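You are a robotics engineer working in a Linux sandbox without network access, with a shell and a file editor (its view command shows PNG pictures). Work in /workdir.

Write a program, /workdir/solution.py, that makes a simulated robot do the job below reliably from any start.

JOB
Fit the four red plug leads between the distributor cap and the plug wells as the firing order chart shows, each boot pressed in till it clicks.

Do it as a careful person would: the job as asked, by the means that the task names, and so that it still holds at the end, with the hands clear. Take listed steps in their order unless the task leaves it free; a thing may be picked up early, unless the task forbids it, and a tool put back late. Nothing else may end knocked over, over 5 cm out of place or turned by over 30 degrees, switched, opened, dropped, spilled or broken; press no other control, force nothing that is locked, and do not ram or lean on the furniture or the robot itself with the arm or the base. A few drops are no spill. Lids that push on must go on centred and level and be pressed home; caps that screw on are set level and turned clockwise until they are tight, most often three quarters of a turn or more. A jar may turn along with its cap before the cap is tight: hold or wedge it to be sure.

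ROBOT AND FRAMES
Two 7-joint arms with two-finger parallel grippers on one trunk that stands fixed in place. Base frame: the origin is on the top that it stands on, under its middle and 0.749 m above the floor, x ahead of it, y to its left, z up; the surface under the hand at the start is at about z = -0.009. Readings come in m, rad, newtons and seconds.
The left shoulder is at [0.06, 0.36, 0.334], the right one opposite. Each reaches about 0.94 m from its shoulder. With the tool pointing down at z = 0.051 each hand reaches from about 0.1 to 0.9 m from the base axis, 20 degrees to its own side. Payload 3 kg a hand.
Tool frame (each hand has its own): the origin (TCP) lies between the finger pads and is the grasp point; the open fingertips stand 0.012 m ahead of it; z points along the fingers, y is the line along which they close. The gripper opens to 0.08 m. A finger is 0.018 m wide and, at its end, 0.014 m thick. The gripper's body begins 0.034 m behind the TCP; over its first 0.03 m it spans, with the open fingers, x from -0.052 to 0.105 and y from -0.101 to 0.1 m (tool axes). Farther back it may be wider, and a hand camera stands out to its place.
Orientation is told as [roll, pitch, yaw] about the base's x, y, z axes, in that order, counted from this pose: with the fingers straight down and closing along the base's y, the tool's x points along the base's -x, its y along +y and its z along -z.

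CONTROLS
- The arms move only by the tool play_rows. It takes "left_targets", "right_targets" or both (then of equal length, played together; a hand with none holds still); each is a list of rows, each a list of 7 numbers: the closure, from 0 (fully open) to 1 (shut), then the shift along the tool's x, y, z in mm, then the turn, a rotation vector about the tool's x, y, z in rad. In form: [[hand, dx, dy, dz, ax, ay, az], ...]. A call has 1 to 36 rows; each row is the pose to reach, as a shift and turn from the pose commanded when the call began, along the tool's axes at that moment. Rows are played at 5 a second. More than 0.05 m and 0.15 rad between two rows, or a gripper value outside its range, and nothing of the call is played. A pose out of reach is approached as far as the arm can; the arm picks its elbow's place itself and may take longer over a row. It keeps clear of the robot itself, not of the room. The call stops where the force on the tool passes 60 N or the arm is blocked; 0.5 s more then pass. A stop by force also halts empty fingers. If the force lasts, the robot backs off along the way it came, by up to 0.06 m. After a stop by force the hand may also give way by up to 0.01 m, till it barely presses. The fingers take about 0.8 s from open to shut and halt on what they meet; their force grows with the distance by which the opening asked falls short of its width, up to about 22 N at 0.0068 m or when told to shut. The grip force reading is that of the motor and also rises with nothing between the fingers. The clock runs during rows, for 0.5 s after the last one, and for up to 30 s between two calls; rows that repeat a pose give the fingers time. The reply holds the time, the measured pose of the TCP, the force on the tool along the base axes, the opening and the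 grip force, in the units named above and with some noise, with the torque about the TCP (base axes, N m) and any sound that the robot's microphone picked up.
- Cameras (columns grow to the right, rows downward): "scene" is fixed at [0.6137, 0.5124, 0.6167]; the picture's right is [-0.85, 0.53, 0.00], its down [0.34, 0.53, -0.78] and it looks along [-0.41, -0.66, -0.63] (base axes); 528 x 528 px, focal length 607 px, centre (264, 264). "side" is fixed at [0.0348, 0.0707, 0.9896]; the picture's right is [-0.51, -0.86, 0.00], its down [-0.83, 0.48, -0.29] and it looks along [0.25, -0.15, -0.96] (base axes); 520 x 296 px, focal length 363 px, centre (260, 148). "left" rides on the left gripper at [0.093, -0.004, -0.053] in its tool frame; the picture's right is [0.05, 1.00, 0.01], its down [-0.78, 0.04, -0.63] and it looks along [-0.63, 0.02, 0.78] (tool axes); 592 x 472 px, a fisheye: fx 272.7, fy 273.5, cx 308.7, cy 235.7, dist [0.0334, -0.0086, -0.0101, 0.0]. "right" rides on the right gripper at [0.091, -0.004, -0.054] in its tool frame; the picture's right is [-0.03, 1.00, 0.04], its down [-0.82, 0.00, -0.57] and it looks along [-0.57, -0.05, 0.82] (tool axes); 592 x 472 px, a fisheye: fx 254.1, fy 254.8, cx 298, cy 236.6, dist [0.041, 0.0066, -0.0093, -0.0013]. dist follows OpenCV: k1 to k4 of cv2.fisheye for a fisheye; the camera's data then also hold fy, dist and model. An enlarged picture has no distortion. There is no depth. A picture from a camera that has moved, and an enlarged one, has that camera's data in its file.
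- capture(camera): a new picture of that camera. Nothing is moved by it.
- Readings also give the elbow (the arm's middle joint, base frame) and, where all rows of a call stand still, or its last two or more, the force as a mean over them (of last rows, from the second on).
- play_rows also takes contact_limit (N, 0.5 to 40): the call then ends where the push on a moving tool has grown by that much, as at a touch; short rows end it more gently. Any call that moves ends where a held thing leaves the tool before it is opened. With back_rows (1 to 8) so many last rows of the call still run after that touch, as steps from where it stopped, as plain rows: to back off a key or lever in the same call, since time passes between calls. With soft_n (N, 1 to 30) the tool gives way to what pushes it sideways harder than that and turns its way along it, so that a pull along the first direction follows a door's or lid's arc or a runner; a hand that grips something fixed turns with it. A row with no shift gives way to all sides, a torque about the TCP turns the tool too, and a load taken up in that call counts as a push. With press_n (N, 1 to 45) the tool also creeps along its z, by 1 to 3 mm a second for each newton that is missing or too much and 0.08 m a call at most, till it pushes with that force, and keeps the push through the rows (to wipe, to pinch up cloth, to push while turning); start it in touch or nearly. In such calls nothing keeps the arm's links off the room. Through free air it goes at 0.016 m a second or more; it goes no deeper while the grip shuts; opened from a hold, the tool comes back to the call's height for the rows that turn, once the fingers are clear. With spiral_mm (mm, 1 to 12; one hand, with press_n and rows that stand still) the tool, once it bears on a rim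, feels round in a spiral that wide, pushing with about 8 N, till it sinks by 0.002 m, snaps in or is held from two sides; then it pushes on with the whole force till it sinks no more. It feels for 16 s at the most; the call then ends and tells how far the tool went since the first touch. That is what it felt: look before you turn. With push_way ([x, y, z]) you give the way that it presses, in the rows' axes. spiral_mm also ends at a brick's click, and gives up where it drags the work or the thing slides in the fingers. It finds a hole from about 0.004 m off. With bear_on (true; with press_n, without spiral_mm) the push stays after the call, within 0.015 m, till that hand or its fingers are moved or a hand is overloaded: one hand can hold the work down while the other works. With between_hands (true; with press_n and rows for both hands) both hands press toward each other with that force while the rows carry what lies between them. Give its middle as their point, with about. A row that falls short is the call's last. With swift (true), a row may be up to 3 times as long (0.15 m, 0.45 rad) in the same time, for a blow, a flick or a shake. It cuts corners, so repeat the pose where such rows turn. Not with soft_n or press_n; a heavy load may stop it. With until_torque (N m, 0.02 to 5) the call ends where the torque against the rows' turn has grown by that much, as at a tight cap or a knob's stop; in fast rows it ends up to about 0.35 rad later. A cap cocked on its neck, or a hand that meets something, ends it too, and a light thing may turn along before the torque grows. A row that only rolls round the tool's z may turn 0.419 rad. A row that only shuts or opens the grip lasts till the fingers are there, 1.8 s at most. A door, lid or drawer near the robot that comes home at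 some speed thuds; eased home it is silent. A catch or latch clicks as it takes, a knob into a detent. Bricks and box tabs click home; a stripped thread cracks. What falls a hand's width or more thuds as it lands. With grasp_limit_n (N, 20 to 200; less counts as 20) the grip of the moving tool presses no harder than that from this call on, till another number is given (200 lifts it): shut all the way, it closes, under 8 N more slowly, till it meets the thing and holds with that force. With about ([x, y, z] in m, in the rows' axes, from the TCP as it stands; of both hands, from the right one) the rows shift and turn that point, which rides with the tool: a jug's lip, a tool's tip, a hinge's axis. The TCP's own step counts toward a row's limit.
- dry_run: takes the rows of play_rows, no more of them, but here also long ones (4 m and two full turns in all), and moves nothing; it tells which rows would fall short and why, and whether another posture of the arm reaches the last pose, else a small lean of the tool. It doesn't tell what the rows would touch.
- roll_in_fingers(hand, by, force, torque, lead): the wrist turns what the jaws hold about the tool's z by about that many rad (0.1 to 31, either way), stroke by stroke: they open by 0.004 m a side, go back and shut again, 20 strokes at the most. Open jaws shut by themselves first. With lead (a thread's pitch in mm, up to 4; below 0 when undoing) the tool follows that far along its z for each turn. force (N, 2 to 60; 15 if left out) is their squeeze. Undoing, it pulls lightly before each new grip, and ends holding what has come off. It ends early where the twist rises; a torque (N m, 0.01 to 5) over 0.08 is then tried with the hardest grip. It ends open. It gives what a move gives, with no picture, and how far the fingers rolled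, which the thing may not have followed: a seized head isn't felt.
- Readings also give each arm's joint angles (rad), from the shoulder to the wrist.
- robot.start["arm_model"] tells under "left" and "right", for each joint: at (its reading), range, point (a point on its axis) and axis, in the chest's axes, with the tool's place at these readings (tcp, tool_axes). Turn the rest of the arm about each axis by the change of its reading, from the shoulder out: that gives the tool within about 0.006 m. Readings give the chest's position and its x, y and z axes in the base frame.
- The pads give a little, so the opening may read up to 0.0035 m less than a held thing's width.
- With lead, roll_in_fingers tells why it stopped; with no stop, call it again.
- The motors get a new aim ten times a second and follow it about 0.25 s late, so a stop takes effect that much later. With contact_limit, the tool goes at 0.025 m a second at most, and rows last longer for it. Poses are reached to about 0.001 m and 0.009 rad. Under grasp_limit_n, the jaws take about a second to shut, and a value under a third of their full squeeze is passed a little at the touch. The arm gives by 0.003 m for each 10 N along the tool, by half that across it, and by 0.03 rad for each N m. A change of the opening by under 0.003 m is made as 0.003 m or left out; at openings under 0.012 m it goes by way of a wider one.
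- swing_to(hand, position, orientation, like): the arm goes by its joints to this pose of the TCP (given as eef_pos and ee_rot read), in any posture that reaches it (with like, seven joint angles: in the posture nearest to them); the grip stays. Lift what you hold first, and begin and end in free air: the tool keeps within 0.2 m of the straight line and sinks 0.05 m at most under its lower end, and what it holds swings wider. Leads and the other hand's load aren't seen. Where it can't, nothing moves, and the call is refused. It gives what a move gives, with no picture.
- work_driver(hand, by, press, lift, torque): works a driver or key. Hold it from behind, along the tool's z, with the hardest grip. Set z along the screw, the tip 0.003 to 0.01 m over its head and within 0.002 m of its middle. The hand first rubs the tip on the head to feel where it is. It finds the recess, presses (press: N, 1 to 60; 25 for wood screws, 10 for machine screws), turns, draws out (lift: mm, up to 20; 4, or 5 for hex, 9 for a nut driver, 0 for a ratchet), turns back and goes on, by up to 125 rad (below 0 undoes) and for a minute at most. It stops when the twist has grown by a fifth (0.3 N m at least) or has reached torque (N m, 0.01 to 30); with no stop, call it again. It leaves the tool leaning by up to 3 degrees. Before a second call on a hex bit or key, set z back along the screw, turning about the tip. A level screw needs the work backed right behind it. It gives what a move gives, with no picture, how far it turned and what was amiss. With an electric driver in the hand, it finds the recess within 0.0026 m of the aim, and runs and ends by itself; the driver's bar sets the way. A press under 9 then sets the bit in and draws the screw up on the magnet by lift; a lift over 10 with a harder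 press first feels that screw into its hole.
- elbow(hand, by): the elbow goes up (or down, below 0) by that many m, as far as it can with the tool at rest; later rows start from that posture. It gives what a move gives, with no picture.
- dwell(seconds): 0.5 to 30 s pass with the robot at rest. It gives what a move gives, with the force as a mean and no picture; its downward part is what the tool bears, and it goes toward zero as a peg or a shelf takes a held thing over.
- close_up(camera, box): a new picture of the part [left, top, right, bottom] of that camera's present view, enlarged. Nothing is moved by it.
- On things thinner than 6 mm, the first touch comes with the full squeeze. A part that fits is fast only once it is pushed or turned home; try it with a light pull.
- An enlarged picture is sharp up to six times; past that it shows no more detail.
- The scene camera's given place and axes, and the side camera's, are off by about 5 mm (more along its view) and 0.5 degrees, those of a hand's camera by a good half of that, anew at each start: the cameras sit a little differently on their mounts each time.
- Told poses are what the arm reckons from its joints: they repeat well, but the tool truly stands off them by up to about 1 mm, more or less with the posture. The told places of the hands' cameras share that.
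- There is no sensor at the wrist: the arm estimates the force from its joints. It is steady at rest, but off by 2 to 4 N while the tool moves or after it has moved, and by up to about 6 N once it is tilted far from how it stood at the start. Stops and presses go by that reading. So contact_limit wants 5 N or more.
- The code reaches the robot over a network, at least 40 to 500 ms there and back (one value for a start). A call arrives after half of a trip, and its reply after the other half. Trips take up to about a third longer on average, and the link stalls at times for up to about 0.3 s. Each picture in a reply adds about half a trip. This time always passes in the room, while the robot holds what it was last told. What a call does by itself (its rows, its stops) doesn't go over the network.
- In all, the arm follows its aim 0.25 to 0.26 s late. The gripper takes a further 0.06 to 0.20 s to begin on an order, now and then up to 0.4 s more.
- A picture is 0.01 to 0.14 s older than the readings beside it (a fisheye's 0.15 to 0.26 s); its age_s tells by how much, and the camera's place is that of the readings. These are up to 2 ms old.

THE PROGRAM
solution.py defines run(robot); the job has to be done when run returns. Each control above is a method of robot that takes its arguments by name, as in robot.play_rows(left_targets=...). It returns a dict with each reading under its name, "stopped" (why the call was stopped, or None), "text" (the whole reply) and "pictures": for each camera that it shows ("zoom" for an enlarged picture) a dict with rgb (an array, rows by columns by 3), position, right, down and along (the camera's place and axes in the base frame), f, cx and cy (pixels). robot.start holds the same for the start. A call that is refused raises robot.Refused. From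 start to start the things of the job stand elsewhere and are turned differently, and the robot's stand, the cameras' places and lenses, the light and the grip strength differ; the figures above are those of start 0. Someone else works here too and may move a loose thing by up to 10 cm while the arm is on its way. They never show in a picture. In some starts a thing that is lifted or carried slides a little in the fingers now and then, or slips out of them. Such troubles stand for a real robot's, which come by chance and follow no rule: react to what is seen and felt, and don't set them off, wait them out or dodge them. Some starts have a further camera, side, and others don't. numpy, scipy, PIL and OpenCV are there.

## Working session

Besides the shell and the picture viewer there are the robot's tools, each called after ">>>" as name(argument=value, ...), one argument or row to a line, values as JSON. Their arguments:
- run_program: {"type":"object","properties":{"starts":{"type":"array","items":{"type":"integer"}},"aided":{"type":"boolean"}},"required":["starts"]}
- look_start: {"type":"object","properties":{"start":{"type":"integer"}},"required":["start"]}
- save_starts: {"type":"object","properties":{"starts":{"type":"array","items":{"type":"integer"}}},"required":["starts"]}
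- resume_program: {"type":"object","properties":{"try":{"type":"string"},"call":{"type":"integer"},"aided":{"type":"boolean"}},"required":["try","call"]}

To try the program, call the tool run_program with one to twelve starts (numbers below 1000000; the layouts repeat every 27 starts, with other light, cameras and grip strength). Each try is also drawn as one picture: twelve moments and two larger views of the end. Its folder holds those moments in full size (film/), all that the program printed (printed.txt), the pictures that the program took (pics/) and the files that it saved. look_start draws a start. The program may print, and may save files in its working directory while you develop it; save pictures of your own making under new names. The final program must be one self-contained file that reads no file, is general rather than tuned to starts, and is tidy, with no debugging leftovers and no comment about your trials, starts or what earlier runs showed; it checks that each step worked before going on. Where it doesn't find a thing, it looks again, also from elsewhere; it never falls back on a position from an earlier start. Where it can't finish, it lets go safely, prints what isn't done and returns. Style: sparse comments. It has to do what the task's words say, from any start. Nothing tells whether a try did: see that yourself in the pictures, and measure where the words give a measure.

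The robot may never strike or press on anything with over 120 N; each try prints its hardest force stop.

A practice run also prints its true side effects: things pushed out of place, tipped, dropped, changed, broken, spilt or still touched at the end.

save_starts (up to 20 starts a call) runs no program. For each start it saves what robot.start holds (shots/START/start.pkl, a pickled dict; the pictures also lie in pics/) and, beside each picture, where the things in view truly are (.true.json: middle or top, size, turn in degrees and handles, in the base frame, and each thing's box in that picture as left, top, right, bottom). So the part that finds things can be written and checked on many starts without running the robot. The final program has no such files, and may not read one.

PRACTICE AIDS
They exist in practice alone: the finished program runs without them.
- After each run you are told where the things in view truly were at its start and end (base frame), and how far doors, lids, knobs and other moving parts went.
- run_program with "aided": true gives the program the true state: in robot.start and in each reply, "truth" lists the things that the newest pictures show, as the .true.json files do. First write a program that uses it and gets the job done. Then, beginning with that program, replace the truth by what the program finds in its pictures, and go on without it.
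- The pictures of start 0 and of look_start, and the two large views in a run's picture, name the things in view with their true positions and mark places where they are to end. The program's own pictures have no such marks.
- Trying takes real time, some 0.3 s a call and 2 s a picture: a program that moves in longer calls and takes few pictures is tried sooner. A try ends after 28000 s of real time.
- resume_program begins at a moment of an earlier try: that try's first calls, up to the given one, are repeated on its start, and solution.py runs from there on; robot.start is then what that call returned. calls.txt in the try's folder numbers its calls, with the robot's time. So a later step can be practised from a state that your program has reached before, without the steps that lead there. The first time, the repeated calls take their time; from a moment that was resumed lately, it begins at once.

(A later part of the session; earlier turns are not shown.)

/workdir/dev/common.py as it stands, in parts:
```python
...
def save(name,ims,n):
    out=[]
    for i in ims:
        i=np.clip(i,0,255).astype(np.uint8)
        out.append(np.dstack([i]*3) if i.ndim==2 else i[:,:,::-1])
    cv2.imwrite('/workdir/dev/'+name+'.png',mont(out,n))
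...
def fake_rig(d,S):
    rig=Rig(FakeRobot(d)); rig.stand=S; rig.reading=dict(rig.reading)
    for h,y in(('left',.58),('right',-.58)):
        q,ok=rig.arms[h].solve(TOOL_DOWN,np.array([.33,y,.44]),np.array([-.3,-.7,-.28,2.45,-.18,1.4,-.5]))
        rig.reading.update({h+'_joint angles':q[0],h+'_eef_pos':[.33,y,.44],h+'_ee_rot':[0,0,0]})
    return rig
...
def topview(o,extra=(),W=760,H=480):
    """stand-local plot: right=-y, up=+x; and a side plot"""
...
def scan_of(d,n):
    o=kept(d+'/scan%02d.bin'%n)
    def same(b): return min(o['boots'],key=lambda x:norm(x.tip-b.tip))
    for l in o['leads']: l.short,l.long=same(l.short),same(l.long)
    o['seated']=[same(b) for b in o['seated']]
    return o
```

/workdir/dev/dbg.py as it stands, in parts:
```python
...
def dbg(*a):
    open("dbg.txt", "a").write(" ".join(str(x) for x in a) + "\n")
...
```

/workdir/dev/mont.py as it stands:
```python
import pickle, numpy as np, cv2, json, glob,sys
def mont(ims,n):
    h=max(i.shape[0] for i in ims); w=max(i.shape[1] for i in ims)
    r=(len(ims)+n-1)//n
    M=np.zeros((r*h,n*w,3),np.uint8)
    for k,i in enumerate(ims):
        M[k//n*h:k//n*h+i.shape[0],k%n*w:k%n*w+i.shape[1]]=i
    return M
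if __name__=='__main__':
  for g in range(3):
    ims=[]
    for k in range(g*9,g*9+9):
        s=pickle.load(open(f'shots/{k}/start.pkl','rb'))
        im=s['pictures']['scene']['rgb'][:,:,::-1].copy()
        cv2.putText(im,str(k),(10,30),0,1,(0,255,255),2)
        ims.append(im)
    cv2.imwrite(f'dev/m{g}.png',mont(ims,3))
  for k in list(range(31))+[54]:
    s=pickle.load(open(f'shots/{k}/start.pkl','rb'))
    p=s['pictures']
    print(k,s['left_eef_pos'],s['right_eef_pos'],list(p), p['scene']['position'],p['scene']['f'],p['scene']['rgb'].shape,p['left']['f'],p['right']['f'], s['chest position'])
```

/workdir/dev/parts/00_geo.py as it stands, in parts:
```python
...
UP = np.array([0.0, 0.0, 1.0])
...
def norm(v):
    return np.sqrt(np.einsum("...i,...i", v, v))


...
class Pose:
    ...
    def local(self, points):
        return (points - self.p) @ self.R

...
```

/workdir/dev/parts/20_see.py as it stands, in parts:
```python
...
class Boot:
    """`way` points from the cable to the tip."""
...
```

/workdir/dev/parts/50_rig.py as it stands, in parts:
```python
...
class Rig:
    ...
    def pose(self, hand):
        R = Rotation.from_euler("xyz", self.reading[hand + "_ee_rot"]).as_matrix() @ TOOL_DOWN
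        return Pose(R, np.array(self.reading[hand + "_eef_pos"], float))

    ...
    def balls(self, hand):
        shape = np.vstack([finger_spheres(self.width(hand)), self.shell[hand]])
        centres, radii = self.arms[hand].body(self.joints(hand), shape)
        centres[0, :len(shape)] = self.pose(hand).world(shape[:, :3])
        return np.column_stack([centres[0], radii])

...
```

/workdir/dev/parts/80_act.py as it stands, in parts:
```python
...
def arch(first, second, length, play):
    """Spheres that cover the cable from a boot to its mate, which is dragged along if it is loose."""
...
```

View /workdir/dev/v.png

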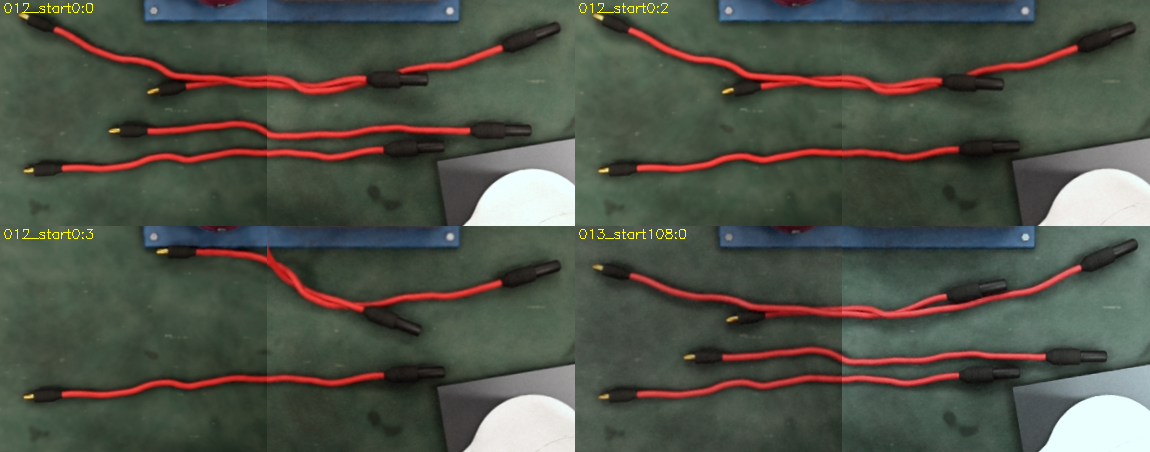

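>>> run_program(
  starts=[17,18,19,20,23,24,25,26],
  aided=true,
)

```text
start 17: the program ran to its end; ended at 1786 s after 1019 calls; force stops 0; side effects: none; picture: runs/017_start17/film.png
truly, at the start (base frame, m): plug lead middle [0.145, -0.081, 0.003]; short lead boot middle [0.068, 0.124, 0.005], turned 20.0 degrees; long lead boot middle [0.226, -0.298, 0.008], turned 20.0 degrees; plug lead middle [0.216, -0.01, 0.003]; short lead boot middle [0.171, 0.204, 0.005], turned 12.0 degrees; long lead boot middle [0.263, -0.237, 0.008], turned 12.0 degrees; plug lead middle [0.278, -0.091, 0.003]; short lead boot middle [0.237, 0.124, 0.005], turned 11.0 degrees; long lead boot middle [0.322, -0.319, 0.008], turned 11.0 degrees; plug lead middle [0.31, 0.05, 0.003]; short lead boot middle [0.261, 0.263, 0.005], turned 13.0 degrees; long lead boot middle [0.361, -0.177, 0.008], turned 13.0 degrees; firing order chart middle [0.572, 0.096, 0.131], turned -71.0 degrees; shimmed tappet middle [0.52, -0.326, 0.011], turned -79.0 degrees; camshaft middle [0.46, -0.465, 0.036], turned -168.0 degrees; shimmed tappet middle [0.409, -0.377, 0.011], turned -97.0 degrees
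truly, at the end (base frame, m): plug lead middle [0.37, 0.036, 0.199]; short lead boot middle [0.351, 0.106, 0.091], turned -115.0 degrees; long lead boot middle [0.401, -0.028, 0.066], turned -123.0 degrees; plug lead middle [0.386, 0.031, 0.185]; short lead boot middle [0.386, 0.158, 0.091], turned 62.0 degrees; long lead boot middle [0.412, -0.078, 0.066], turned 167.0 degrees; plug lead middle [0.395, 0.01, 0.132]; short lead boot middle [0.395, 0.115, 0.091], turned 51.0 degrees; long lead boot middle [0.422, -0.128, 0.066], turned -62.0 degrees; plug lead middle [0.41, 0.063, 0.163]; short lead boot middle [0.342, 0.148, 0.091], turned -112.0 degrees; long lead boot middle [0.391, 0.022, 0.066], turned -78.0 degrees; camshaft middle [0.46, -0.465, 0.036], turned -168.0 degrees
Looking again: the boot did not click.
Looking again: something pulled at the left hand.
Looking again: the boot cannot be brought upright over its hole.
Looking again: the next lead was not made out.
Looking again: the boot is not seen in the fingers.
Looking again: the boot is not seen in the fingers.
Looking again: the boot cannot be brought upright over its hole.
Looking again: the boot cannot be brought upright over its hole.
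All four leads are fitted.

start 18: the program ran to its end; ended at 1237 s after 596 calls; force stops 0; side effects: none; picture: runs/017_start18/film.png
truly, at the start (base frame, m): plug lead middle [0.146, -0.025, 0.005]; short lead boot middle [0.096, 0.189, 0.008], turned 13.0 degrees; long lead boot middle [0.198, -0.252, 0.01], turned 13.0 degrees; plug lead middle [0.207, -0.007, 0.005]; short lead boot middle [0.157, 0.207, 0.008], turned 13.0 degrees; long lead boot middle [0.258, -0.234, 0.01], turned 13.0 degrees; plug lead middle [0.274, -0.106, 0.005]; short lead boot middle [0.247, 0.112, 0.008], turned 7.0 degrees; long lead boot middle [0.303, -0.337, 0.01], turned 7.0 degrees; plug lead middle [0.32, -0.04, 0.005]; short lead boot middle [0.284, 0.176, 0.008], turned 9.0 degrees; long lead boot middle [0.357, -0.271, 0.01], turned 9.0 degrees; firing order chart middle [0.634, -0.064, 0.134], turned -78.0 degrees; shimmed tappet middle [0.534, -0.381, 0.014], turned -90.0 degrees; camshaft middle [0.465, -0.54, 0.042], turned -171.0 degrees; shimmed tappet middle [0.41, -0.402, 0.014], turned -75.0 degrees
truly, at the end (base frame, m): plug lead middle [0.434, -0.085, 0.192]; short lead boot middle [0.423, 0.044, 0.096], turned 19.0 degrees; long lead boot middle [0.441, -0.208, 0.071], turned 158.0 degrees; plug lead middle [0.429, -0.035, 0.191]; short lead boot middle [0.416, 0.089, 0.096], turned 54.0 degrees; long lead boot middle [0.432, -0.156, 0.071], turned 70.0 degrees; plug lead middle [0.397, -0.037, 0.203]; short lead boot middle [0.379, 0.037, 0.096], turned 50.0 degrees; long lead boot middle [0.424, -0.104, 0.071], turned 55.0 degrees; plug lead middle [0.4, 0.002, 0.202]; short lead boot middle [0.371, 0.082,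 0.096], turned 78.0 degrees; long lead boot middle [0.416, -0.052, 0.071], turned 55.0 degrees; camshaft middle [0.465, -0.54, 0.042], turned -171.0 degrees; shimmed tappet middle [0.341, -0.49, 0.014], turned -93.0 degrees
All four leads are fitted.

start 19: the program ran to its end; ended at 1043 s after 672 calls; force stops 0; side effects: none; picture: runs/017_start19/film.png
truly, at the start (base frame, m): plug lead middle [0.197, 0.094, -0.004]; short lead boot middle [0.203, 0.311, -0.002], turned -2.0 degrees; long lead boot middle [0.189, -0.137, 0.001], turned -2.0 degrees; plug lead middle [0.252, 0.034, -0.004]; short lead boot middle [0.257, 0.252, -0.002], turned -1.0 degrees; long lead boot middle [0.247, -0.196, 0.001], turned -1.0 degrees; plug lead middle [0.296, 0.055, -0.004]; short lead boot middle [0.296, 0.273, -0.002], turned 0.0 degrees; long lead boot middle [0.295, -0.175, 0.001], turned 0.0 degrees; plug lead middle [0.346, -0.003, -0.004]; short lead boot middle [0.346, 0.215, -0.002], turned 0.0 degrees; long lead boot middle [0.345, -0.233, 0.001], turned 0.0 degrees; firing order chart middle [0.655, 0.05, 0.12], turned -87.0 degrees; shimmed tappet middle [0.51, -0.324, 0.004], turned -78.0 degrees; shimmed tappet middle [0.405, -0.342, 0.004], turned -90.0 degrees; camshaft middle [0.399, -0.432, 0.029], turned 180.0 degrees
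truly, at the end (base frame, m): plug lead middle [0.433, 0.117, 0.187]; short lead boot middle [0.411, 0.186, 0.08], turned 54.0 degrees; long lead boot middle [0.431, 0.058, 0.057], turned 113.0 degrees; plug lead middle [0.451, 0.071, 0.178]; short lead boot middle [0.453, 0.186, 0.08], turned -35.0 degrees; long lead boot middle [0.431, -0.039, 0.057], turned -91.0 degrees; plug lead middle [0.44, 0.023, 0.177]; short lead boot middle [0.452, 0.144, 0.081], turned 50.0 degrees; long lead boot middle [0.431, -0.087, 0.057], turned 120.0 degrees; plug lead middle [0.428, 0.066, 0.186]; short lead boot middle [0.41, 0.145, 0.08], turned 26.0 degrees; long lead boot middle [0.431, 0.009, 0.057], turned 143.0 degrees; camshaft middle [0.399, -0.432, 0.029], turned 180.0 degrees
Looking again: the hand did not get down to the lead.
Looking again: the next lead was not made out.
Looking again: the boot is not seen in the fingers.
Looking again: the next lead was not made out.
Looking again: the lead was lost while lifting it.
Looking again: the next lead was not made out.
All four leads are fitted.

start 20: the program ran to its end; ended at 955 s after 497 calls; force stops 1, the hardest at 99 N; side effects: none; picture: runs/017_start20/film.png
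truly, at the start (base frame, m): plug lead middle [0.176, 0.002, -0.002]; short lead boot middle [0.195, 0.221, 0.001], turned -5.0 degrees; long lead boot middle [0.154, -0.232, 0.003], turned -5.0 degrees; plug lead middle [0.254, 0.117, -0.002]; short lead boot middle [0.262, 0.337, 0.001], turned -2.0 degrees; long lead boot middle [0.245, -0.118, 0.003], turned -2.0 degrees; plug lead middle [0.265, -0.062, -0.002]; short lead boot middle [0.276, 0.158, 0.001], turned -3.0 degrees; long lead boot middle [0.254, -0.297, 0.003], turned -3.0 degrees; plug lead middle [0.336, -0.072, -0.002]; short lead boot middle [0.351, 0.148, 0.001], turned -4.0 degrees; long lead boot middle [0.32, -0.306, 0.003], turned -4.0 degrees; firing order chart middle [0.606, -0.092, 0.122], turned -97.0 degrees; shimmed tappet middle [0.448, -0.405, 0.006], turned -115.0 degrees; shimmed tappet middle [0.381, -0.368, 0.006], turned -66.0 degrees
truly, at the end (base frame, m): plug lead middle [0.441, 0.012, 0.189]; short lead boot middle [0.454, 0.137, 0.094], turned 65.0 degrees; long lead boot middle [0.416, -0.113, 0.066], turned -153.0 degrees; plug lead middle [0.428, -0.039, 0.185]; short lead boot middle [0.451, 0.091, 0.093], turned 51.0 degrees; long lead boot middle [0.413, -0.167, 0.067], turned 99.0 degrees; plug lead middle [0.414, 0.063, 0.202]; short lead boot middle [0.407, 0.141, 0.092], turned -50.0 degrees; long lead boot middle [0.422, -0.004, 0.066], turned -108.0 degrees; plug lead middle [0.336, -0.071, -0.002]; short lead boot middle [0.351, 0.149, 0.001], turned -4.0 degrees; long lead boot middle [0.32, -0.305, 0.003], turned -4.0 degrees; camshaft middle [0.362, -0.492, 0.03], turned 177.0 degrees
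Looking again: a move was stopped (right hand): the force on the tool passed its limit at 99 N (the readings are from after the stop).
Looking again: something pulled at the right hand.
Looking again: no way to take the next boot.
Looking again: no way to take the next boot.
Looking again: no way to take the next boot.
Looking again: no way to take the next boot.
Looking again: the fingers did not close on the lead.
Looking again: no way to take the next boot.
Not done: no boot in tower 2, well 2.

start 23: the program ran to its end; ended at 314 s after 212 calls; force stops 0; side effects: none; picture: runs/017_start23/film.png
truly, at the start (base frame, m): plug lead middle [0.172, -0.107, -0.003]; short lead boot middle [0.163, 0.112, 0.0], turned 2.0 degrees; long lead boot middle [0.181, -0.339, 0.002], turned 2.0 degrees; plug lead middle [0.236, 0.096, 0.0]; short lead boot middle [0.27, 0.312, 0.0], turned -5.0 degrees; long lead boot middle [0.16, -0.122, 0.007], turned -37.0 degrees; plug lead middle [0.186, -0.047, 0.0]; short lead boot middle [0.066, 0.131, 0.0], turned 38.0 degrees; long lead boot middle [0.232, -0.267, 0.002], turned -2.0 degrees; plug lead middle [0.277, 0.072, 0.0]; short lead boot middle [0.2, 0.277, 0.0], turned 23.0 degrees; long lead boot middle [0.323, -0.155, 0.002], turned -170.0 degrees; firing order chart middle [0.628, -0.066, 0.127], turned -86.0 degrees; shimmed tappet middle [0.473, -0.379, 0.006], turned -96.0 degrees; shimmed tappet middle [0.414, -0.378, 0.006], turned -70.0 degrees; shimmed tappet middle [0.35, -0.354, 0.006], turned -129.0 degrees
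truly, at the end (base frame, m): plug lead middle [0.172, -0.107, -0.003]; short lead boot middle [0.163, 0.112, 0.0], turned 4.0 degrees; long lead boot middle [0.181, -0.339, 0.002], turned 2.0 degrees; plug lead middle [0.312, 0.167, 0.149]; short lead boot middle [0.409, 0.131, 0.088], turned 50.0 degrees; long lead boot middle [0.236, 0.085, 0.022], turned -22.0 degrees; plug lead middle [0.196, -0.033, 0.002]; short lead boot middle [0.106, 0.164, 0.001], turned 29.0 degrees; long lead boot middle [0.228, -0.259, 0.002], turned 179.0 degrees; plug lead middle [0.228, 0.107, 0.033]; short lead boot middle [0.127, 0.292, 0.003], turned 58.0 degrees; long lead boot middle [0.299, -0.107, 0.003], turned -166.0 degrees; camshaft middle [0.41, -0.499, 0.033], turned -175.0 degrees
Looking again: the next lead was not made out.
Looking again: the next lead was not made out.
Looking again: the next lead was not made out.
Looking again: the next lead was not made out.
Looking again: the next lead was not made out.
Looking again: the next lead was not made out.
Not done: no boot in tower 1, well 1, tower 2, well 2, well 3, tower 4, well 4.

start 24: the program ran to its end; ended at 1241 s after 750 calls; force stops 0; side effects: none; picture: runs/017_start24/film.png
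truly, at the start (base frame, m): plug lead middle [0.171, -0.033, -0.002]; short lead boot middle [0.099, 0.175, 0.001], turned 19.0 degrees; long lead boot middle [0.248, -0.254, 0.003], turned 19.0 degrees; plug lead middle [0.231, 0.046, -0.002]; short lead boot middle [0.182, 0.26, 0.001], turned 13.0 degrees; long lead boot middle [0.281, -0.182, 0.003], turned 13.0 degrees; plug lead middle [0.273, 0.047, -0.002]; short lead boot middle [0.225, 0.261, 0.001], turned 13.0 degrees; long lead boot middle [0.324, -0.181, 0.003], turned 13.0 degrees; plug lead middle [0.321, 0.119, -0.002]; short lead boot middle [0.285, 0.336, 0.001], turned 9.0 degrees; long lead boot middle [0.357, -0.112, 0.003], turned 9.0 degrees; firing order chart middle [0.601, 0.187, 0.125], turned -85.0 degrees; shimmed tappet middle [0.585, -0.295, 0.005], turned -43.0 degrees; shimmed tappet middle [0.487, -0.306, 0.005], turned -94.0 degrees; camshaft middle [0.483, -0.405, 0.032], turned -167.0 degrees
truly, at the end (base frame, m): plug lead middle [0.421, 0.097, 0.186]; short lead boot middle [0.397, 0.222, 0.09], turned 63.0 degrees; long lead boot middle [0.428, -0.023, 0.064], turned 158.0 degrees; plug lead middle [0.343, 0.177, 0.135]; short lead boot middle [0.352, 0.213, 0.09], turned 53.0 degrees; long lead boot middle [0.405, 0.08, 0.064], turned -50.0 degrees; plug lead middle [0.387, 0.081, 0.197]; short lead boot middle [0.362, 0.166, 0.09], turned 62.0 degrees; long lead boot middle [0.416, 0.028, 0.064], turned 87.0 degrees; plug lead middle [0.425, 0.048, 0.185]; short lead boot middle [0.407, 0.177, 0.09], turned 62.0 degrees; long lead boot middle [0.44, -0.075, 0.064], turned 177.0 degrees
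Looking again: a move was stopped (right hand): the held thing left the tool.
Looking again: a pose was out of reach.
Looking again: a pose was out of reach.
Looking again: the boot is not seen in the fingers.
Looking again: the boot is not seen in the fingers.
All four leads are fitted.

start 25: the program ran to its end; ended at 892 s after 553 calls; force stops 0; side effects: none; picture: runs/017_start25/film.png
truly, at the start (base frame, m): plug lead middle [0.181, 0.062, -0.001]; short lead boot middle [0.256, 0.268, -0.001], turned -19.0 degrees; long lead boot middle [0.097, -0.156, 0.002], turned -24.0 degrees; plug lead middle [0.175, 0.003, -0.004]; short lead boot middle [0.163, 0.223, -0.001], turned -3.0 degrees; long lead boot middle [0.189, -0.23, 0.002], turned 0.0 degrees; plug lead middle [0.25, -0.03, -0.004]; short lead boot middle [0.261, 0.189, -0.001], turned -3.0 degrees; long lead boot middle [0.238, -0.264, 0.002], turned -3.0 degrees; plug lead middle [0.316, 0.087, -0.004]; short lead boot middle [0.343, 0.305, -0.001], turned -7.0 degrees; long lead boot middle [0.287, -0.145, 0.002], turned -7.0 degrees; firing order chart middle [0.621, -0.051, 0.115], turned -95.0 degrees; shimmed tappet middle [0.443, -0.387, 0.003], turned -67.0 degrees; shimmed tappet middle [0.317, -0.374, 0.003], turned -132.0 degrees; camshaft middle [0.334, -0.521, 0.029], turned 177.0 degrees
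truly, at the end (base frame, m): plug lead middle [0.394, 0.03, 0.196]; short lead boot middle [0.38, 0.108, 0.088], turned -48.0 degrees; long lead boot middle [0.394, -0.033, 0.063], turned 136.0 degrees; plug lead middle [0.383, -0.015, 0.196]; short lead boot middle [0.377, 0.062, 0.088], turned 48.0 degrees; long lead boot middle [0.391, -0.086, 0.063], turned 69.0 degrees; plug lead middle [0.403, -0.071, 0.182]; short lead boot middle [0.423, 0.059, 0.088], turned 14.0 degrees; long lead boot middle [0.385, -0.192, 0.063], turned 88.0 degrees; plug lead middle [0.414, -0.021, 0.185]; short lead boot middle [0.426, 0.105, 0.088], turned -50.0 degrees; long lead boot middle [0.388, -0.139, 0.063], turned -164.0 degrees; camshaft middle [0.334, -0.521, 0.029], turned 177.0 degrees
Looking again: the boot cannot be brought upright over its hole.
All four leads are fitted.

start 26: the program ran to its end; ended at 1627 s after 881 calls; force stops 0; side effects: none; picture: runs/017_start26/film.png
truly, at the start (base frame, m): plug lead middle [0.253, -0.274, -0.005]; short lead boot middle [0.124, -0.099, -0.002], turned 36.0 degrees; long lead boot middle [0.389, -0.46, 0.0], turned 36.0 degrees; plug lead middle [0.19, -0.098, -0.005]; short lead boot middle [0.07, 0.083, -0.002], turned 33.0 degrees; long lead boot middle [0.317, -0.291, 0.0], turned 33.0 degrees; plug lead middle [0.269, -0.176, -0.005]; short lead boot middle [0.152, 0.008, -0.002], turned 33.0 degrees; long lead boot middle [0.393, -0.37, 0.0], turned 33.0 degrees; plug lead middle [0.321, -0.146, -0.005]; short lead boot middle [0.189, 0.026, -0.002], turned 37.0 degrees; long lead boot middle [0.46, -0.33, 0.0], turned 37.0 degrees; firing order chart middle [0.508, 0.076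, 0.12], turned -65.0 degrees; shimmed tappet middle [0.477, -0.5, 0.003], turned -6.0 degrees; shimmed tappet middle [0.431, -0.558, 0.003], turned -49.0 degrees; shimmed tappet middle [0.544, -0.392, 0.003], turned -50.0 degrees
truly, at the end (base frame, m): plug lead middle [0.39, -0.066, 0.177]; short lead boot middle [0.334, 0.032, 0.08], turned 105.0 degrees; long lead boot middle [0.435, -0.171, 0.056], turned -47.0 degrees; plug lead middle [0.339, -0.042, 0.187]; short lead boot middle [0.298, 0.01, 0.08], turned 105.0 degrees; long lead boot middle [0.383, -0.088, 0.056], turned 60.0 degrees; plug lead middle [0.203, 0.006, 0.156]; short lead boot middle [0.319, -0.026, 0.08], turned 76.0 degrees; long lead boot middle [0.064, 0.01, 0.026], turned -52.0 degrees; plug lead middle [0.41, -0.106, 0.176]; short lead boot middle [0.355, -0.004, 0.08], turned 45.0 degrees; long lead boot middle [0.461, -0.212, 0.056], turned -146.0 degrees
Looking again: the hand did not get down to the lead.
Looking again: no way to take the next boot.
Not done: no boot in well 2.
```

```bash
cd /workdir; cat > dev/sum.py <<'EOF'
import sys,re
for d in sys.argv[1:]:
    print('==',d); out=''
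    for l in open('/workdir/runs/'+d+'/dbg.txt'):
        l=re.sub(' +',' ',l.rstrip()).replace('None','-').replace('[ ','[').replace(' ]',']')
        w=l.split(' ')
        if w[0]=='SCAN':
            links=re.findall(r'\((\S+), (\S+), (\S+), (\d+)\)',l)
            out+='\n%s) %s %s'%(w[1],''.join(sorted(x[0] for x in w[3:] if re.match('[sl]0',x))),' '.join(a+b+('*' if int(e) else '')+('(%s)'%c if abs(float(c)-.393)>.012 else '') for a,b,c,e in links))
        elif w[0]=='PLAN':
            v=[float(x) for x in re.findall(r'-?\d*\.\d*',' '.join(re.findall(r'\[(.*?)\]',l)))]
            out+=' | %s %s (%d,%d,%d) %s'%(w[2],w[3][0],v[0]*100,v[1]*100,v[2]*100,l.split('] ')[-1])
        elif w[0]=='HELD':
            v=[float(x) for x in ' '.join(re.findall(r'\[(.*?)\]',l)).split()]
            if abs(v[2])>3.5 or abs(v[4])>5 or float(w[2])<.15: out+=' H%s(%s,%dmm,%d°)'%(w[1],w[2][1:],v[2],v[4])
        elif w[0]=='PRESS0': out+=' P'+('!' if 'snap' in l else '')
        elif w[0]=='PRESS' and 'snap' in l and out[-1]=='P': out+=w[1]+'!'
        elif w[0]=='REGRIP': out+=' RG'
        elif w[0]=='TROUBLE': out+=' T:'+l[8:48]
        elif 'passed its limit' in l and w[0][0]=='#': out+=' STOP'+w[0]
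        elif 'REFUSED' in l: out+=' ref'
        elif w[0] in('Traceback','cpu'): out+='\n'+l
    print(out[1:])
EOF
python3 dev/sum.py 017_start17 017_start19 017_start20 017_start24 017_start26 017_start18
```

```text
== 017_start17
0) llllssss -- -- -- -- | h5 s (-17,21,0) r c3.7 g1.1 sl64 ro0 sk0 az28 #47 P27!
1) llllsss 5- -- -- -- | h2 l (-11,-14,4) l c2.3 g0.0 sl50 ro0 sk0 az57 #99 P39! ref ref
2) lllsss 52 -- -- -- | h6 s (-7,25,0) r c3.7 g1.0 sl64 ro0 sk0 az22 #159 P P P T:the boot did not click
3) lllsss 52 -- -- -- | h6 s (-13,12,0) r c4.1 g1.3 sl50 ro0 sk-28 az12 #233 H1(.25,7mm,3°) RG H1(.24,8mm,3°) RG H2(.47,4mm,0°) P27!
4) lllss 52 6- -- -- | h3 l (-21,21,4) r c3.3 g0.8 sl50 ro34 sk0 az57 #293 P33!
5) llss 52 63 -- -- | h4 s (-7,26,0) l c5.0 g1.6 sl57 ro0 sk0 az45 #347 H1(.34,0mm,6°) T:something pulled at the left hand
6) llss 52 63 -- --* | h4 s (-7,29,0) r c5.1 g2.3 sl64 ro-6 sk15 az28 #392 P33!
7) lls 52 63 4-(0.409) -- | h0 l (-8,-15,4) r c4.6 g0.5 sl50 ro11 sk-15 az6 #446 H1(.41,4mm,-2°) RG H2(.64,0mm,-7°) P H2(.27,-1mm,-11°) T:the boot cannot be brought upright over 
8) lls 52 6- 43(0.406) -- T:the next lead was not made out
9) lls 52 63 4- -- | h0 l (-9,-14,4) l c5.7 g1.4 sl64 ro0 sk0 az-17 #554 P39!
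10) ls 52 63 40 -- | h- s (-29,16,0) l c9.8 g5.2 sl90 ro0 sk4 az92 #610
11) ls 52 63 40 -- | h7 s (-25,18,0) r c3.7 g1.4 sl50 ro3 sk28 az17 #651 H1(.23,5mm,0°) RG H1(.01,0mm,0°) T:the boot is not seen in the fingers
12) ls 52 63 40 -- | h7 s (-27,20,0) r c4.1 g2.0 sl50 ro-4 sk28 az17 #690 H1(.24,5mm,0°) RG H1(.12,1mm,1°) T:the boot is not seen in the fingers
13) ls 52 63 40 -- | h7 s (-28,21,0) r c6.7 g3.6 sl64 ro-3 sk-28 az28 #730 H1(.26,5mm,0°) RG P33!
14) l 52 63 40 7- | h1 l (-15,-18,4) r c5.7 g0.3 sl50 ro20 sk0 az0 #788 H2(.28,-2mm,-15°) T:the boot cannot be brought upright over 
15) l 52 63 40 7- | h- l (-15,-18,3) l c5.1 g1.0 sl70 ro14 sk0 az-118 #838
16) l 52 63 40 7- | h1 l (-17,-21,2) r c4.3 g0.3 sl50 ro26 sk0 az6 #878 P H2(.27,-1mm,-10°) T:the boot cannot be brought upright over 
17) l 52 63 40 7- | h1 l (-17,-21,3) r c5.7 g2.1 sl50 ro20 sk-15 az6 #960 P45!
18)  52 63 40 71
cpu 304 rssMB 549
== 017_start19
0) llllssss -- -- -- -- | h5 s (-17,18,0) l c3.3 g0.5 sl50 ro0 sk0 az-57 #48 P21!
1) llllsss 5- -- -- -- | h2 l (-12,-13,3) l c2.7 g0.3 sl50 ro-21 sk0 az70 #98 P21!
2) lllsss 52 -- -- -- | h6 s (-13,21,0) r c3.4 g1.0 sl64 ro0 sk0 az28 #145 H1(.30,0mm,-6°) P14!
3) lllss 52 6- -- | h3 l (-10,-17,3) l c2.9 g0.2 sl50 ro9 sk0 az57 #194 P21!
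4) llss 52 63 -- -- | h4 s (-22,24,0) r c6.4 g2.0 sl50 ro0 sk28 az28 #244 H1(.20,6mm,1°) RG H1(.22,6mm,2°) RG H2(.52,5mm,0°) P21!
5) lls 52 63 4- -- | h0 l (-14,-11,3) r c2.8 g0.0 sl50 ro0 sk0 az6 #302 P21!
6) ls 63 40 -- | h- s (-8,15,0) r c10.6 g5.6 sl76 ro-4 sk57 az99 #355 T:the hand did not get down to the lead
7) ls 52 63 40 -- | h- s (-8,15,0) l c11.0 g6.4 sl48 ro-3 sk-56 az98 #386
8) ls 63 40 T:the next lead was not made out
9) ls 52 63 40 -- | h7 s (-20,18,0) r c4.0 g1.2 sl64 ro0 sk0 az28 #443 H2(.11,-2mm,9°) T:the boot is not seen in the fingers
10) ls 52 63 40 -- | h7 s (-24,17,0) r c3.1 g0.4 sl50 ro0 sk0 az22 #497 P14!
11) l 6-(0.497) 43(0.494) T:the next lead was not made out
12) l 63 40 7- | h1 l (-6,-22,2) r c3.8 g0.3 sl50 ro-25 sk0 az6 #567 T:the lead was lost while lifting it
13) l 53(0.446) 6-(0.496) T:the next lead was not made out
14) l 52* 63 40 7- | h1 l (-7,-22,3) l c4.4 g1.2 sl50 ro9 sk-15 az-12 #621 H2(.46,3mm,-1°) P!
15)  41(0.448) 73(0.441)
cpu 207 rssMB 539
== 017_start20
0) llllssss -- -- -- -- | h5 s (-23,20,0) r c3.3 g0.4 sl50 ro0 sk0 az36 #47 P33!
1) llllsss 5- -- -- -- | h2 l (-22,13,3) l c3.2 g0.8 sl50 ro33 sk-15 az-22 #100 H1(.51,1mm,6°) ref P27!
2) lllsss 52 -- -- -- | h6 s (-17,32,1) r c3.8 g1.3 sl64 ro-8 sk0 az28 #158 P27! STOP#192 T:a move was stopped (right hand): the for T:something pulled at the right hand
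4) lllss 52 6- -- -- | h3 l (-12,-13,4) l c3.4 g0.7 sl50 ro10 sk-15 az-12 #216 P33!
5) llss 52 63 -- -- | h4 s (-15,15,0) l c3.6 g1.0 sl50 ro0 sk-15 az-70 #270 P21!
6) lls 52 63 4- -- | h0 l (-10,-14,4) r c3.4 g0.4 sl50 ro-29 sk0 az12 #320 P27!
7) ls 52 63 40 -- T:no way to take the next boot
8) ls 52 63 40 -- T:no way to take the next boot
9) ls 52 63 40 -- T:no way to take the next boot
10) ls 52 63 40 -- T:no way to take the next boot
11) ls 52 63 40 -- | h- s (-7,14,0) l c14.4 g9.5 sl57 ro4 sk-61 az96 #446 T:the fingers did not close on the lead
12) ls 52 63 40 -- T:no way to take the next boot
13) ls 52 63 40 --
cpu 206 rssMB 526
== 017_start24
0) llllssss -- -- -- -- | h5 s (-27,15,0) r c4.2 g1.0 sl64 ro0 sk0 az28 #48 P21!
1) llllsss 5- -- -- -- | h2 l (-11,-11,4) l c2.7 g0.0 sl50 ro0 sk0 az45 #100 P33!
2) lllsss 52 -- -- -- | h6 s (-6,27,0) r c3.9 g1.0 sl64 ro0 sk0 az28 #153 P27!
3) lllss 52 6- -- -- | h3 l (-7,-18,3) l c2.4 g0.0 sl50 ro0 sk0 az57 #205 P33!
4) llss 52 63 -- -- | h4 s (-17,22,1) r c4.1 g1.3 sl50 ro7 sk-15 az28 #256 H1(.24,4mm,5°) RG H2(.46,0mm,5°) P21!
5) lls 52 63 4- -- | h0 l (-27,17,4) r c2.6 g0.3 sl50 ro10 sk0 az12 #314 T:a move was stopped (right hand): the hel
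6) lls 52 63 4- -- | h0 l (-33,20,2) r c4.3 g1.4 sl50 ro19 sk28 az6 #353 T:a pose was out of reach
7) lls 52 63 4- -- | h0 l (-33,20,3) r c6.9 g3.8 sl50 ro18 sk28 az12 #389 T:a pose was out of reach
8) lls 52 63 4- -- | h- l (-33,20,3) r c9.6 g5.3 sl77 ro-30 sk-8 az-130 #425
9) lls 52 63 4- -- | h0 l (-26,-7,1) r c3.6 g1.2 sl50 ro0 sk-28 az0 #466 H1(.18,7mm,-1°) RG H1(.07,8mm,-3°) T:the boot is not seen in the fingers
10) lls 52 63 4- -- | h0 l (-28,-8,1) r c5.6 g3.5 sl50 ro2 sk-28 az6 #504 H1(.11,3mm,-1°) T:the boot is not seen in the fingers
11) lls 52 63 4- -- | h- l (-28,-7,1) l c5.6 g2.4 sl110 ro2 sk-25 az58 #538
12) lls 52 63 4- -- | h0 l (-20,-13,0) r c3.3 g1.2 sl50 ro2 sk-28 az6 #580 H1(.25,7mm,0°) RG H1(.20,6mm,-5°) RG H2(.59,9mm,1°) P33!
13) ls 52 63 40 -- | h7 s (-13,21,0) r c68.6 g16.3 sl64 ro0 sk-15 az28 #642 H2(.48,5mm,0°) P21!
14) l 52 63 40 7- | h1 l (-12,-20,3) r c3.2 g0.2 sl50 ro0 sk0 az0 #693 P39!
15)  52 63 40 71
cpu 276 rssMB 535
== 017_start26
0) llllssss -- -- -- -- | h- s (-10,19,0) r c4.5 g0.5 sl90 ro0 sk0 az89 #48
1) llllssss -- -- -- | h- s (-8,24,0) r c4.5 g0.3 sl90 ro0 sk0 az91 #90
2) llllssss -- -- -- -- | h- s (-8,35,0) r c6.4 g0.5 sl70 ro0 sk0 az95 #131
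3) llllssss -- -- -- -- | h- s (-12,39,0) r c5.2 g0.5 sl70 ro0 sk0 az94 #176
4) llllssss -- -- -- -- | h5 s (-22,12,0) l c3.2 g0.9 sl57 ro0 sk0 az45 #218 P14!
5) llllsss 5- -- -- -- | h2 l (-24,8,4) r c3.1 g0.9 sl50 ro27 sk0 az36 #264 P27!
6) lllsss 52 -- -- -- | h- s (-8,36,0) r c7.9 g2.7 sl95 ro0 sk6 az-87 #314
7) lllsss 52 -- -- -- | h6 s (-10,38,0) r c4.2 g1.4 sl57 ro-1 sk-15 az0 #353 H2(.39,4mm,1°) P14!
8) lllss 52 6- -- -- | h- l (-10,-8,0) l c7.5 g2.6 sl98 ro18 sk35 az40 #406
9) lllss 52 6- -- | h3 l (-21,-8,1) r c3.0 g0.3 sl50 ro15 sk0 az22 #444 T:the hand did not get down to the lead
10) lllss 52 6- -- | h3 l (-21,-8,1) r c5.0 g2.8 sl50 ro20 sk-28 az17 #474 H1(.14,2mm,0°) H2(.53,3mm,3°) P27!
11) llss 52 63 -- -- | h- l (-14,-23,1) r c12.4 g3.2 sl87 ro0 sk0 az-81 #528
12) lss 52 63 -- T:no way to take the next boot
13) llss 52 63 -- -- | h- s (-18,30,0) l c8.9 g4.7 sl60 ro0 sk1 az90 #585
14) llss 52 63 --* -- | h- s (-8,36,0) r c7.8 g2.5 sl101 ro0 sk-1 az-92 #623
15) llss 52 63 -- | h- s (-15,11,0) l c8.4 g4.5 sl89 ro0 sk-27 az89 #663
16) llss 52 63 -- | h4 s (-9,38,0) r c3.6 g1.2 sl57 ro0 sk0 az6 #702 P14! ref ref
17) lls 63 4- -- | h0 l (-21,-7,3) l c3.1 g0.5 sl50 ro32 sk0 az12 #752 P21!
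18) ls 52 63 40 -- | h- s (-22,12,0) l c4.9 g0.6 sl52 ro0 sk0 az89 #804
19) ls 63 40 -- | h7 s (-17,15,0) l c2.9 g0.9 sl50 ro-1 sk-15 az22 #844 P21!
cpu 532 rssMB 553
== 017_start18
0) llllssss -- -- -- -- | h5 s (-21,29,0) r c3.6 g0.9 sl64 ro0 sk0 az22 #48 P21!
1) llllsss 5- -- -- -- | h2 l (-13,-11,4) l c3.0 g0.6 sl50 ro10 sk-15 az-28 #100 P27!
2) lllsss 52 -- -- -- | h6 s (-27,28,0) l c3.4 g0.3 sl50 ro0 sk0 az-12 #153 P27!
3) lllss 52 6- -- -- | h3 l (-15,-13,4) r c3.8 g0.3 sl50 ro21 sk0 az57 #206 P27!
4) llss 52 63 -- -- | h4 s (-9,24,0) l c4.1 g1.6 sl64 ro0 sk0 az45 #258 P14!
5) lls 52 63 4- -- | h- l (-34,20,3) l c9.9 g4.2 sl96 ro-32 sk-7 az56 #306
6) lls 52 63 4- -- | h- l (-35,6,5) l c7.4 g3.2 sl114 ro0 sk-13 az50 #345
7) lls 52 63 4- -- | h0 l (-26,-10,1) l c4.0 g1.0 sl50 ro6 sk-28 az-22 #383 H1(.36,5mm,0°) RG P27!
8) ls 52 63 40 -- | h7 s (-14,18,0) r c4.2 g1.5 sl57 ro8 sk0 az22 #439 P27!
9) l 52 63 40 7- | h- l (-12,-19,3) l c5.0 g0.2 sl70 ro0 sk0 az-118 #493
10) l 52 63 40 7- | h1 l (-17,-20,3) r c4.2 g0.6 sl50 ro26 sk0 az0 #532 ref ref ref P27!
11)  52 63 40 71
cpu 218 rssMB 553
```

```bash
cd /workdir && grep -A22 -E "^#176 " runs/017_start20/dbg.txt | cut -c1-215 | grep -v close_up; cat dev/c18.py
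```

```text
#176 swing_to right 327.5 [0.4242, 0.0791, 0.1575] F [0.1, 0.3, -0.3] w 0.0152 q [ 1.39  0.3  -0.43  2.35 -2.36  0.63 -3.44] dq 0.03
#177 swing_to left 331.0 [0.4191, 0.2928, 0.1684] F [1.6, -0.4, 3.1] w 0.0605 q [ 0.33  0.03 -0.52  2.62  0.97  1.22 -1.25] dq 0.09
HELD 2 0.56 tip [0.2 1.4 0.1] tilt [1.  0.6]
#180 play_rows right 336.4 [0.4418, 0.0872, 0.1155] F [0.9, 0.3, 0.0] w 0.0152 q [ 1.35  0.44 -0.4   2.26 -2.42  0.63 -3.35] 
#181 play_rows right 345.9 [0.4415, 0.0877, 0.1041] F [0.6, -0.8, 1.3] w 0.0152 q [ 1.35  0.48 -0.39  2.25 -2.41  0.66 -3.34]  the right tool went since the first touch: [-0.0005, 0.0002, -0.0045] stopped in row 11 
PRESS0  [-0.2  0.5  6.8]
#182 play_rows right 348.3 [0.4417, 0.0874, 0.1041] F [-1.5, -4.0, 14.0] w 0.0152 q [ 1.34  0.48 -0.38  2.25 -2.42  0.66 -3.33] 
PRESS 14  [-0.2  0.1  6.8] [ 0.1 -0.4] [-4. -3. 14.]
#183 play_rows right 350.7 [0.4416, 0.0876, 0.1029] F [-2.6, -6.0, 21.1] w 0.0152 q [ 1.34  0.48 -0.38  2.24 -2.41  0.65 -3.34] 
PRESS 21  [-0.2  0.3  5.6] [-0.2 -0. ] [-6. -4. 21.]
#184 play_rows right 353.1 [0.4419, 0.0874, 0.0988] F [-1.8, -4.0, 25.4] w 0.0152 q [ 1.34  0.49 -0.38  2.24 -2.42  0.66 -3.32]  heard: snap
PRESS 27 heard: snap [-0.   0.   1.5] [ 0.1 -0.4] [-4. -3. 25.]
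#185 play_rows right 355.5 [0.4421, 0.0875, 0.0988] F [3.7, 2.5, 3.1] w 0.0152 q [ 1.34  0.49 -0.38  2.24 -2.42  0.65 -3.32] 
PRESS 4 heard: snap [0.2 0.  1.5] [0. 0.] [3. 1. 3.]
#188 swing_to left 358.4 [0.4937, 0.3311, 0.366] F [0.8, -1.6, 3.3] w 0.0605 q [ 0.24 -0.08 -0.57  2.24  0.92  1.69 -0.94] dq 0.04
#189 play_rows right 360.2 [0.442, 0.0875, 0.0988] F [0.7, -0.1, 0.1] w 0.0242 q [ 1.34  0.49 -0.38  2.24 -2.42  0.65 -3.32] 
#190 play_rows right 362.7 [0.413, 0.0727, 0.1126] F [0.8, -0.1, 0.2] w 0.0242 q [ 1.37  0.39 -0.38  2.35 -2.39  0.67 -3.36] 
#191 play_rows right 366.2 [0.3891, 0.0601, 0.1661] F [0.5, 0.7, 0.1] w 0.0242 q [ 1.41  0.18 -0.4   2.47 -2.3   0.66 -3.52] 
#192 swing_to right 368.2 [0.4033, 0.0358, 0.2628] F [7.2, 16.2, -31.1] w 0.0239 q [ 1.21 -0.1  -0.29  2.54 -2.21  0.61 -3.48] dq 0.16 stops so far: 1, the hardest at 99 N stopped (right hand): the force on the tool
exec(open('/workdir/dev/common.py').read())
np.set_printoptions(precision=3)
for a in sys.argv[1:]:
    d,n,k0,k1=a.split(':'); d='runs/'+d; o=scan_of(d,int(n)); rig=fake_rig(d,o['stand']); B=bench_of(o); rig.hard,rig.soft=B.obstacles()
    for k in range(int(k0),int(k1)+1):
        n,kw,r=rig.robot.calls[k-1]
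        if isinstance(r,str) or n not in('swing_to','play_rows'): continue
        h=kw.get('hand') or ('left' if 'left_targets' in kw else 'right')
        rig.reading=[c[2] for c in rig.robot.calls[:k-1] if c[0] in('swing_to','play_rows') and not isinstance(c[2],str)][-1]
        g=rig.free_gaps(h,np.linspace(rig.joints(h),kw.get('like',r[h+'_joint angles']),40)); print(a,k,h,(g.min(axis=0)*1000).round(),g.argmin(axis=0))
```

```bash
cd /workdir && grep -E "^#19[2-9] " runs/017_start20/dbg.txt | cut -c1-150 | grep -v close_up; python3 - <<'EOF'
exec(open('/workdir/dev/common.py').read())
d='runs/017_start20'; o=scan_of(d,2); o4=scan_of(d,4); rig=fake_rig(d,o['stand'])
ims=[]
lead=min(o['leads'],key=lambda l:norm(o['stand'].pose.local(l.short.middle)-[-.17,.32,0])); S=o['stand']
b=Boot(lead.short.kind,S.holes[6]-lead.short.kind.plug*UP,-UP,1,6)
ims.append(topview(o,arch(b,lead.long,.39,.025)))
for k in (185,191,192):
    rig.reading=rig.robot.calls[k-1][2]; ims.append(topview(o4,rig.balls('right')[:-6]))
print(rig.robot.calls[191][1])
save('v',[cv2.resize(i,None,fx=.8,fy=.8,interpolation=cv2.INTER_AREA) for i in ims],2)
EOF
```

```text
#192 swing_to right 368.2 [0.4033, 0.0358, 0.2628] F [7.2, 16.2, -31.1] w 0.0239 q [ 1.21 -0.1  -0.29  2.54 -2.21  0.61 -3.48] dq 0.16 stops so far: 1
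#193 swing_to right 369.7 [0.388, 0.0602, 0.166] F [0.6, 0.5, 0.5] w 0.0242 q [ 1.35  0.18 -0.35  2.47 -2.31  0.66 -3.52] dq 0.05 stops so far: 1, the
#194 swing_to right 371.7 [0.3877, 0.0218, 0.2542] F [7.7, 12.5, -26.3] w 0.0239 q [ 1.34 -0.13 -0.34  2.64 -2.23  0.82 -3.56] dq 0.07 stops so far: 1
#195 swing_to right 373.2 [0.3886, 0.0601, 0.1667] F [-0.2, -1.0, 0.5] w 0.0242 q [ 1.31  0.18 -0.31  2.47 -2.32  0.67 -3.52] dq 0.04 stops so far: 1,
#196 swing_to right 375.3 [0.3903, 0.0454, 0.2051] F [0.7, 0.7, -0.2] w 0.0242 q [ 1.29  0.04 -0.34  2.53 -2.44  0.63 -3.6 ] dq 0.14 stops so far: 1, 
#197 swing_to right 377.0 [0.3285, 0.0594, 0.2386] F [0.7, 0.1, 0.2] w 0.0242 q [ 1.38 -0.09 -0.22  2.61 -1.96  0.8  -3.58] dq 0.08 stops so far: 1, t
#198 swing_to right 378.6 [0.3336, 0.0625, 0.3759] F [2.3, -0.3, 0.5] w 0.0242 q [ 1.32 -0.39 -0.21  2.58 -1.75  0.7  -3.59] dq 0.04 stops so far: 1, 
#199 swing_to right 385.0 [0.3243, -0.1199, 0.3836] F [0.2, 0.1, -0.2] w 0.0242 q [ 0.45 -0.52  0.16  2.42  0.26  1.44  0.43] dq 0.01 stops so far: 1,
{'hand': 'right', 'position': [0.410549379414923, 0.021079800788892378, 0.32836162563311827], 'orientation': [0.7491687695948569, -1.1294594877190383, -0.4571091422171184], 'like': [1.2422539533753914, -0.26682434808724215, -0.3106319706238915, 2.5902662600915827, -2.128985091077678, 0.7201008445772863, -3.58774]}
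```

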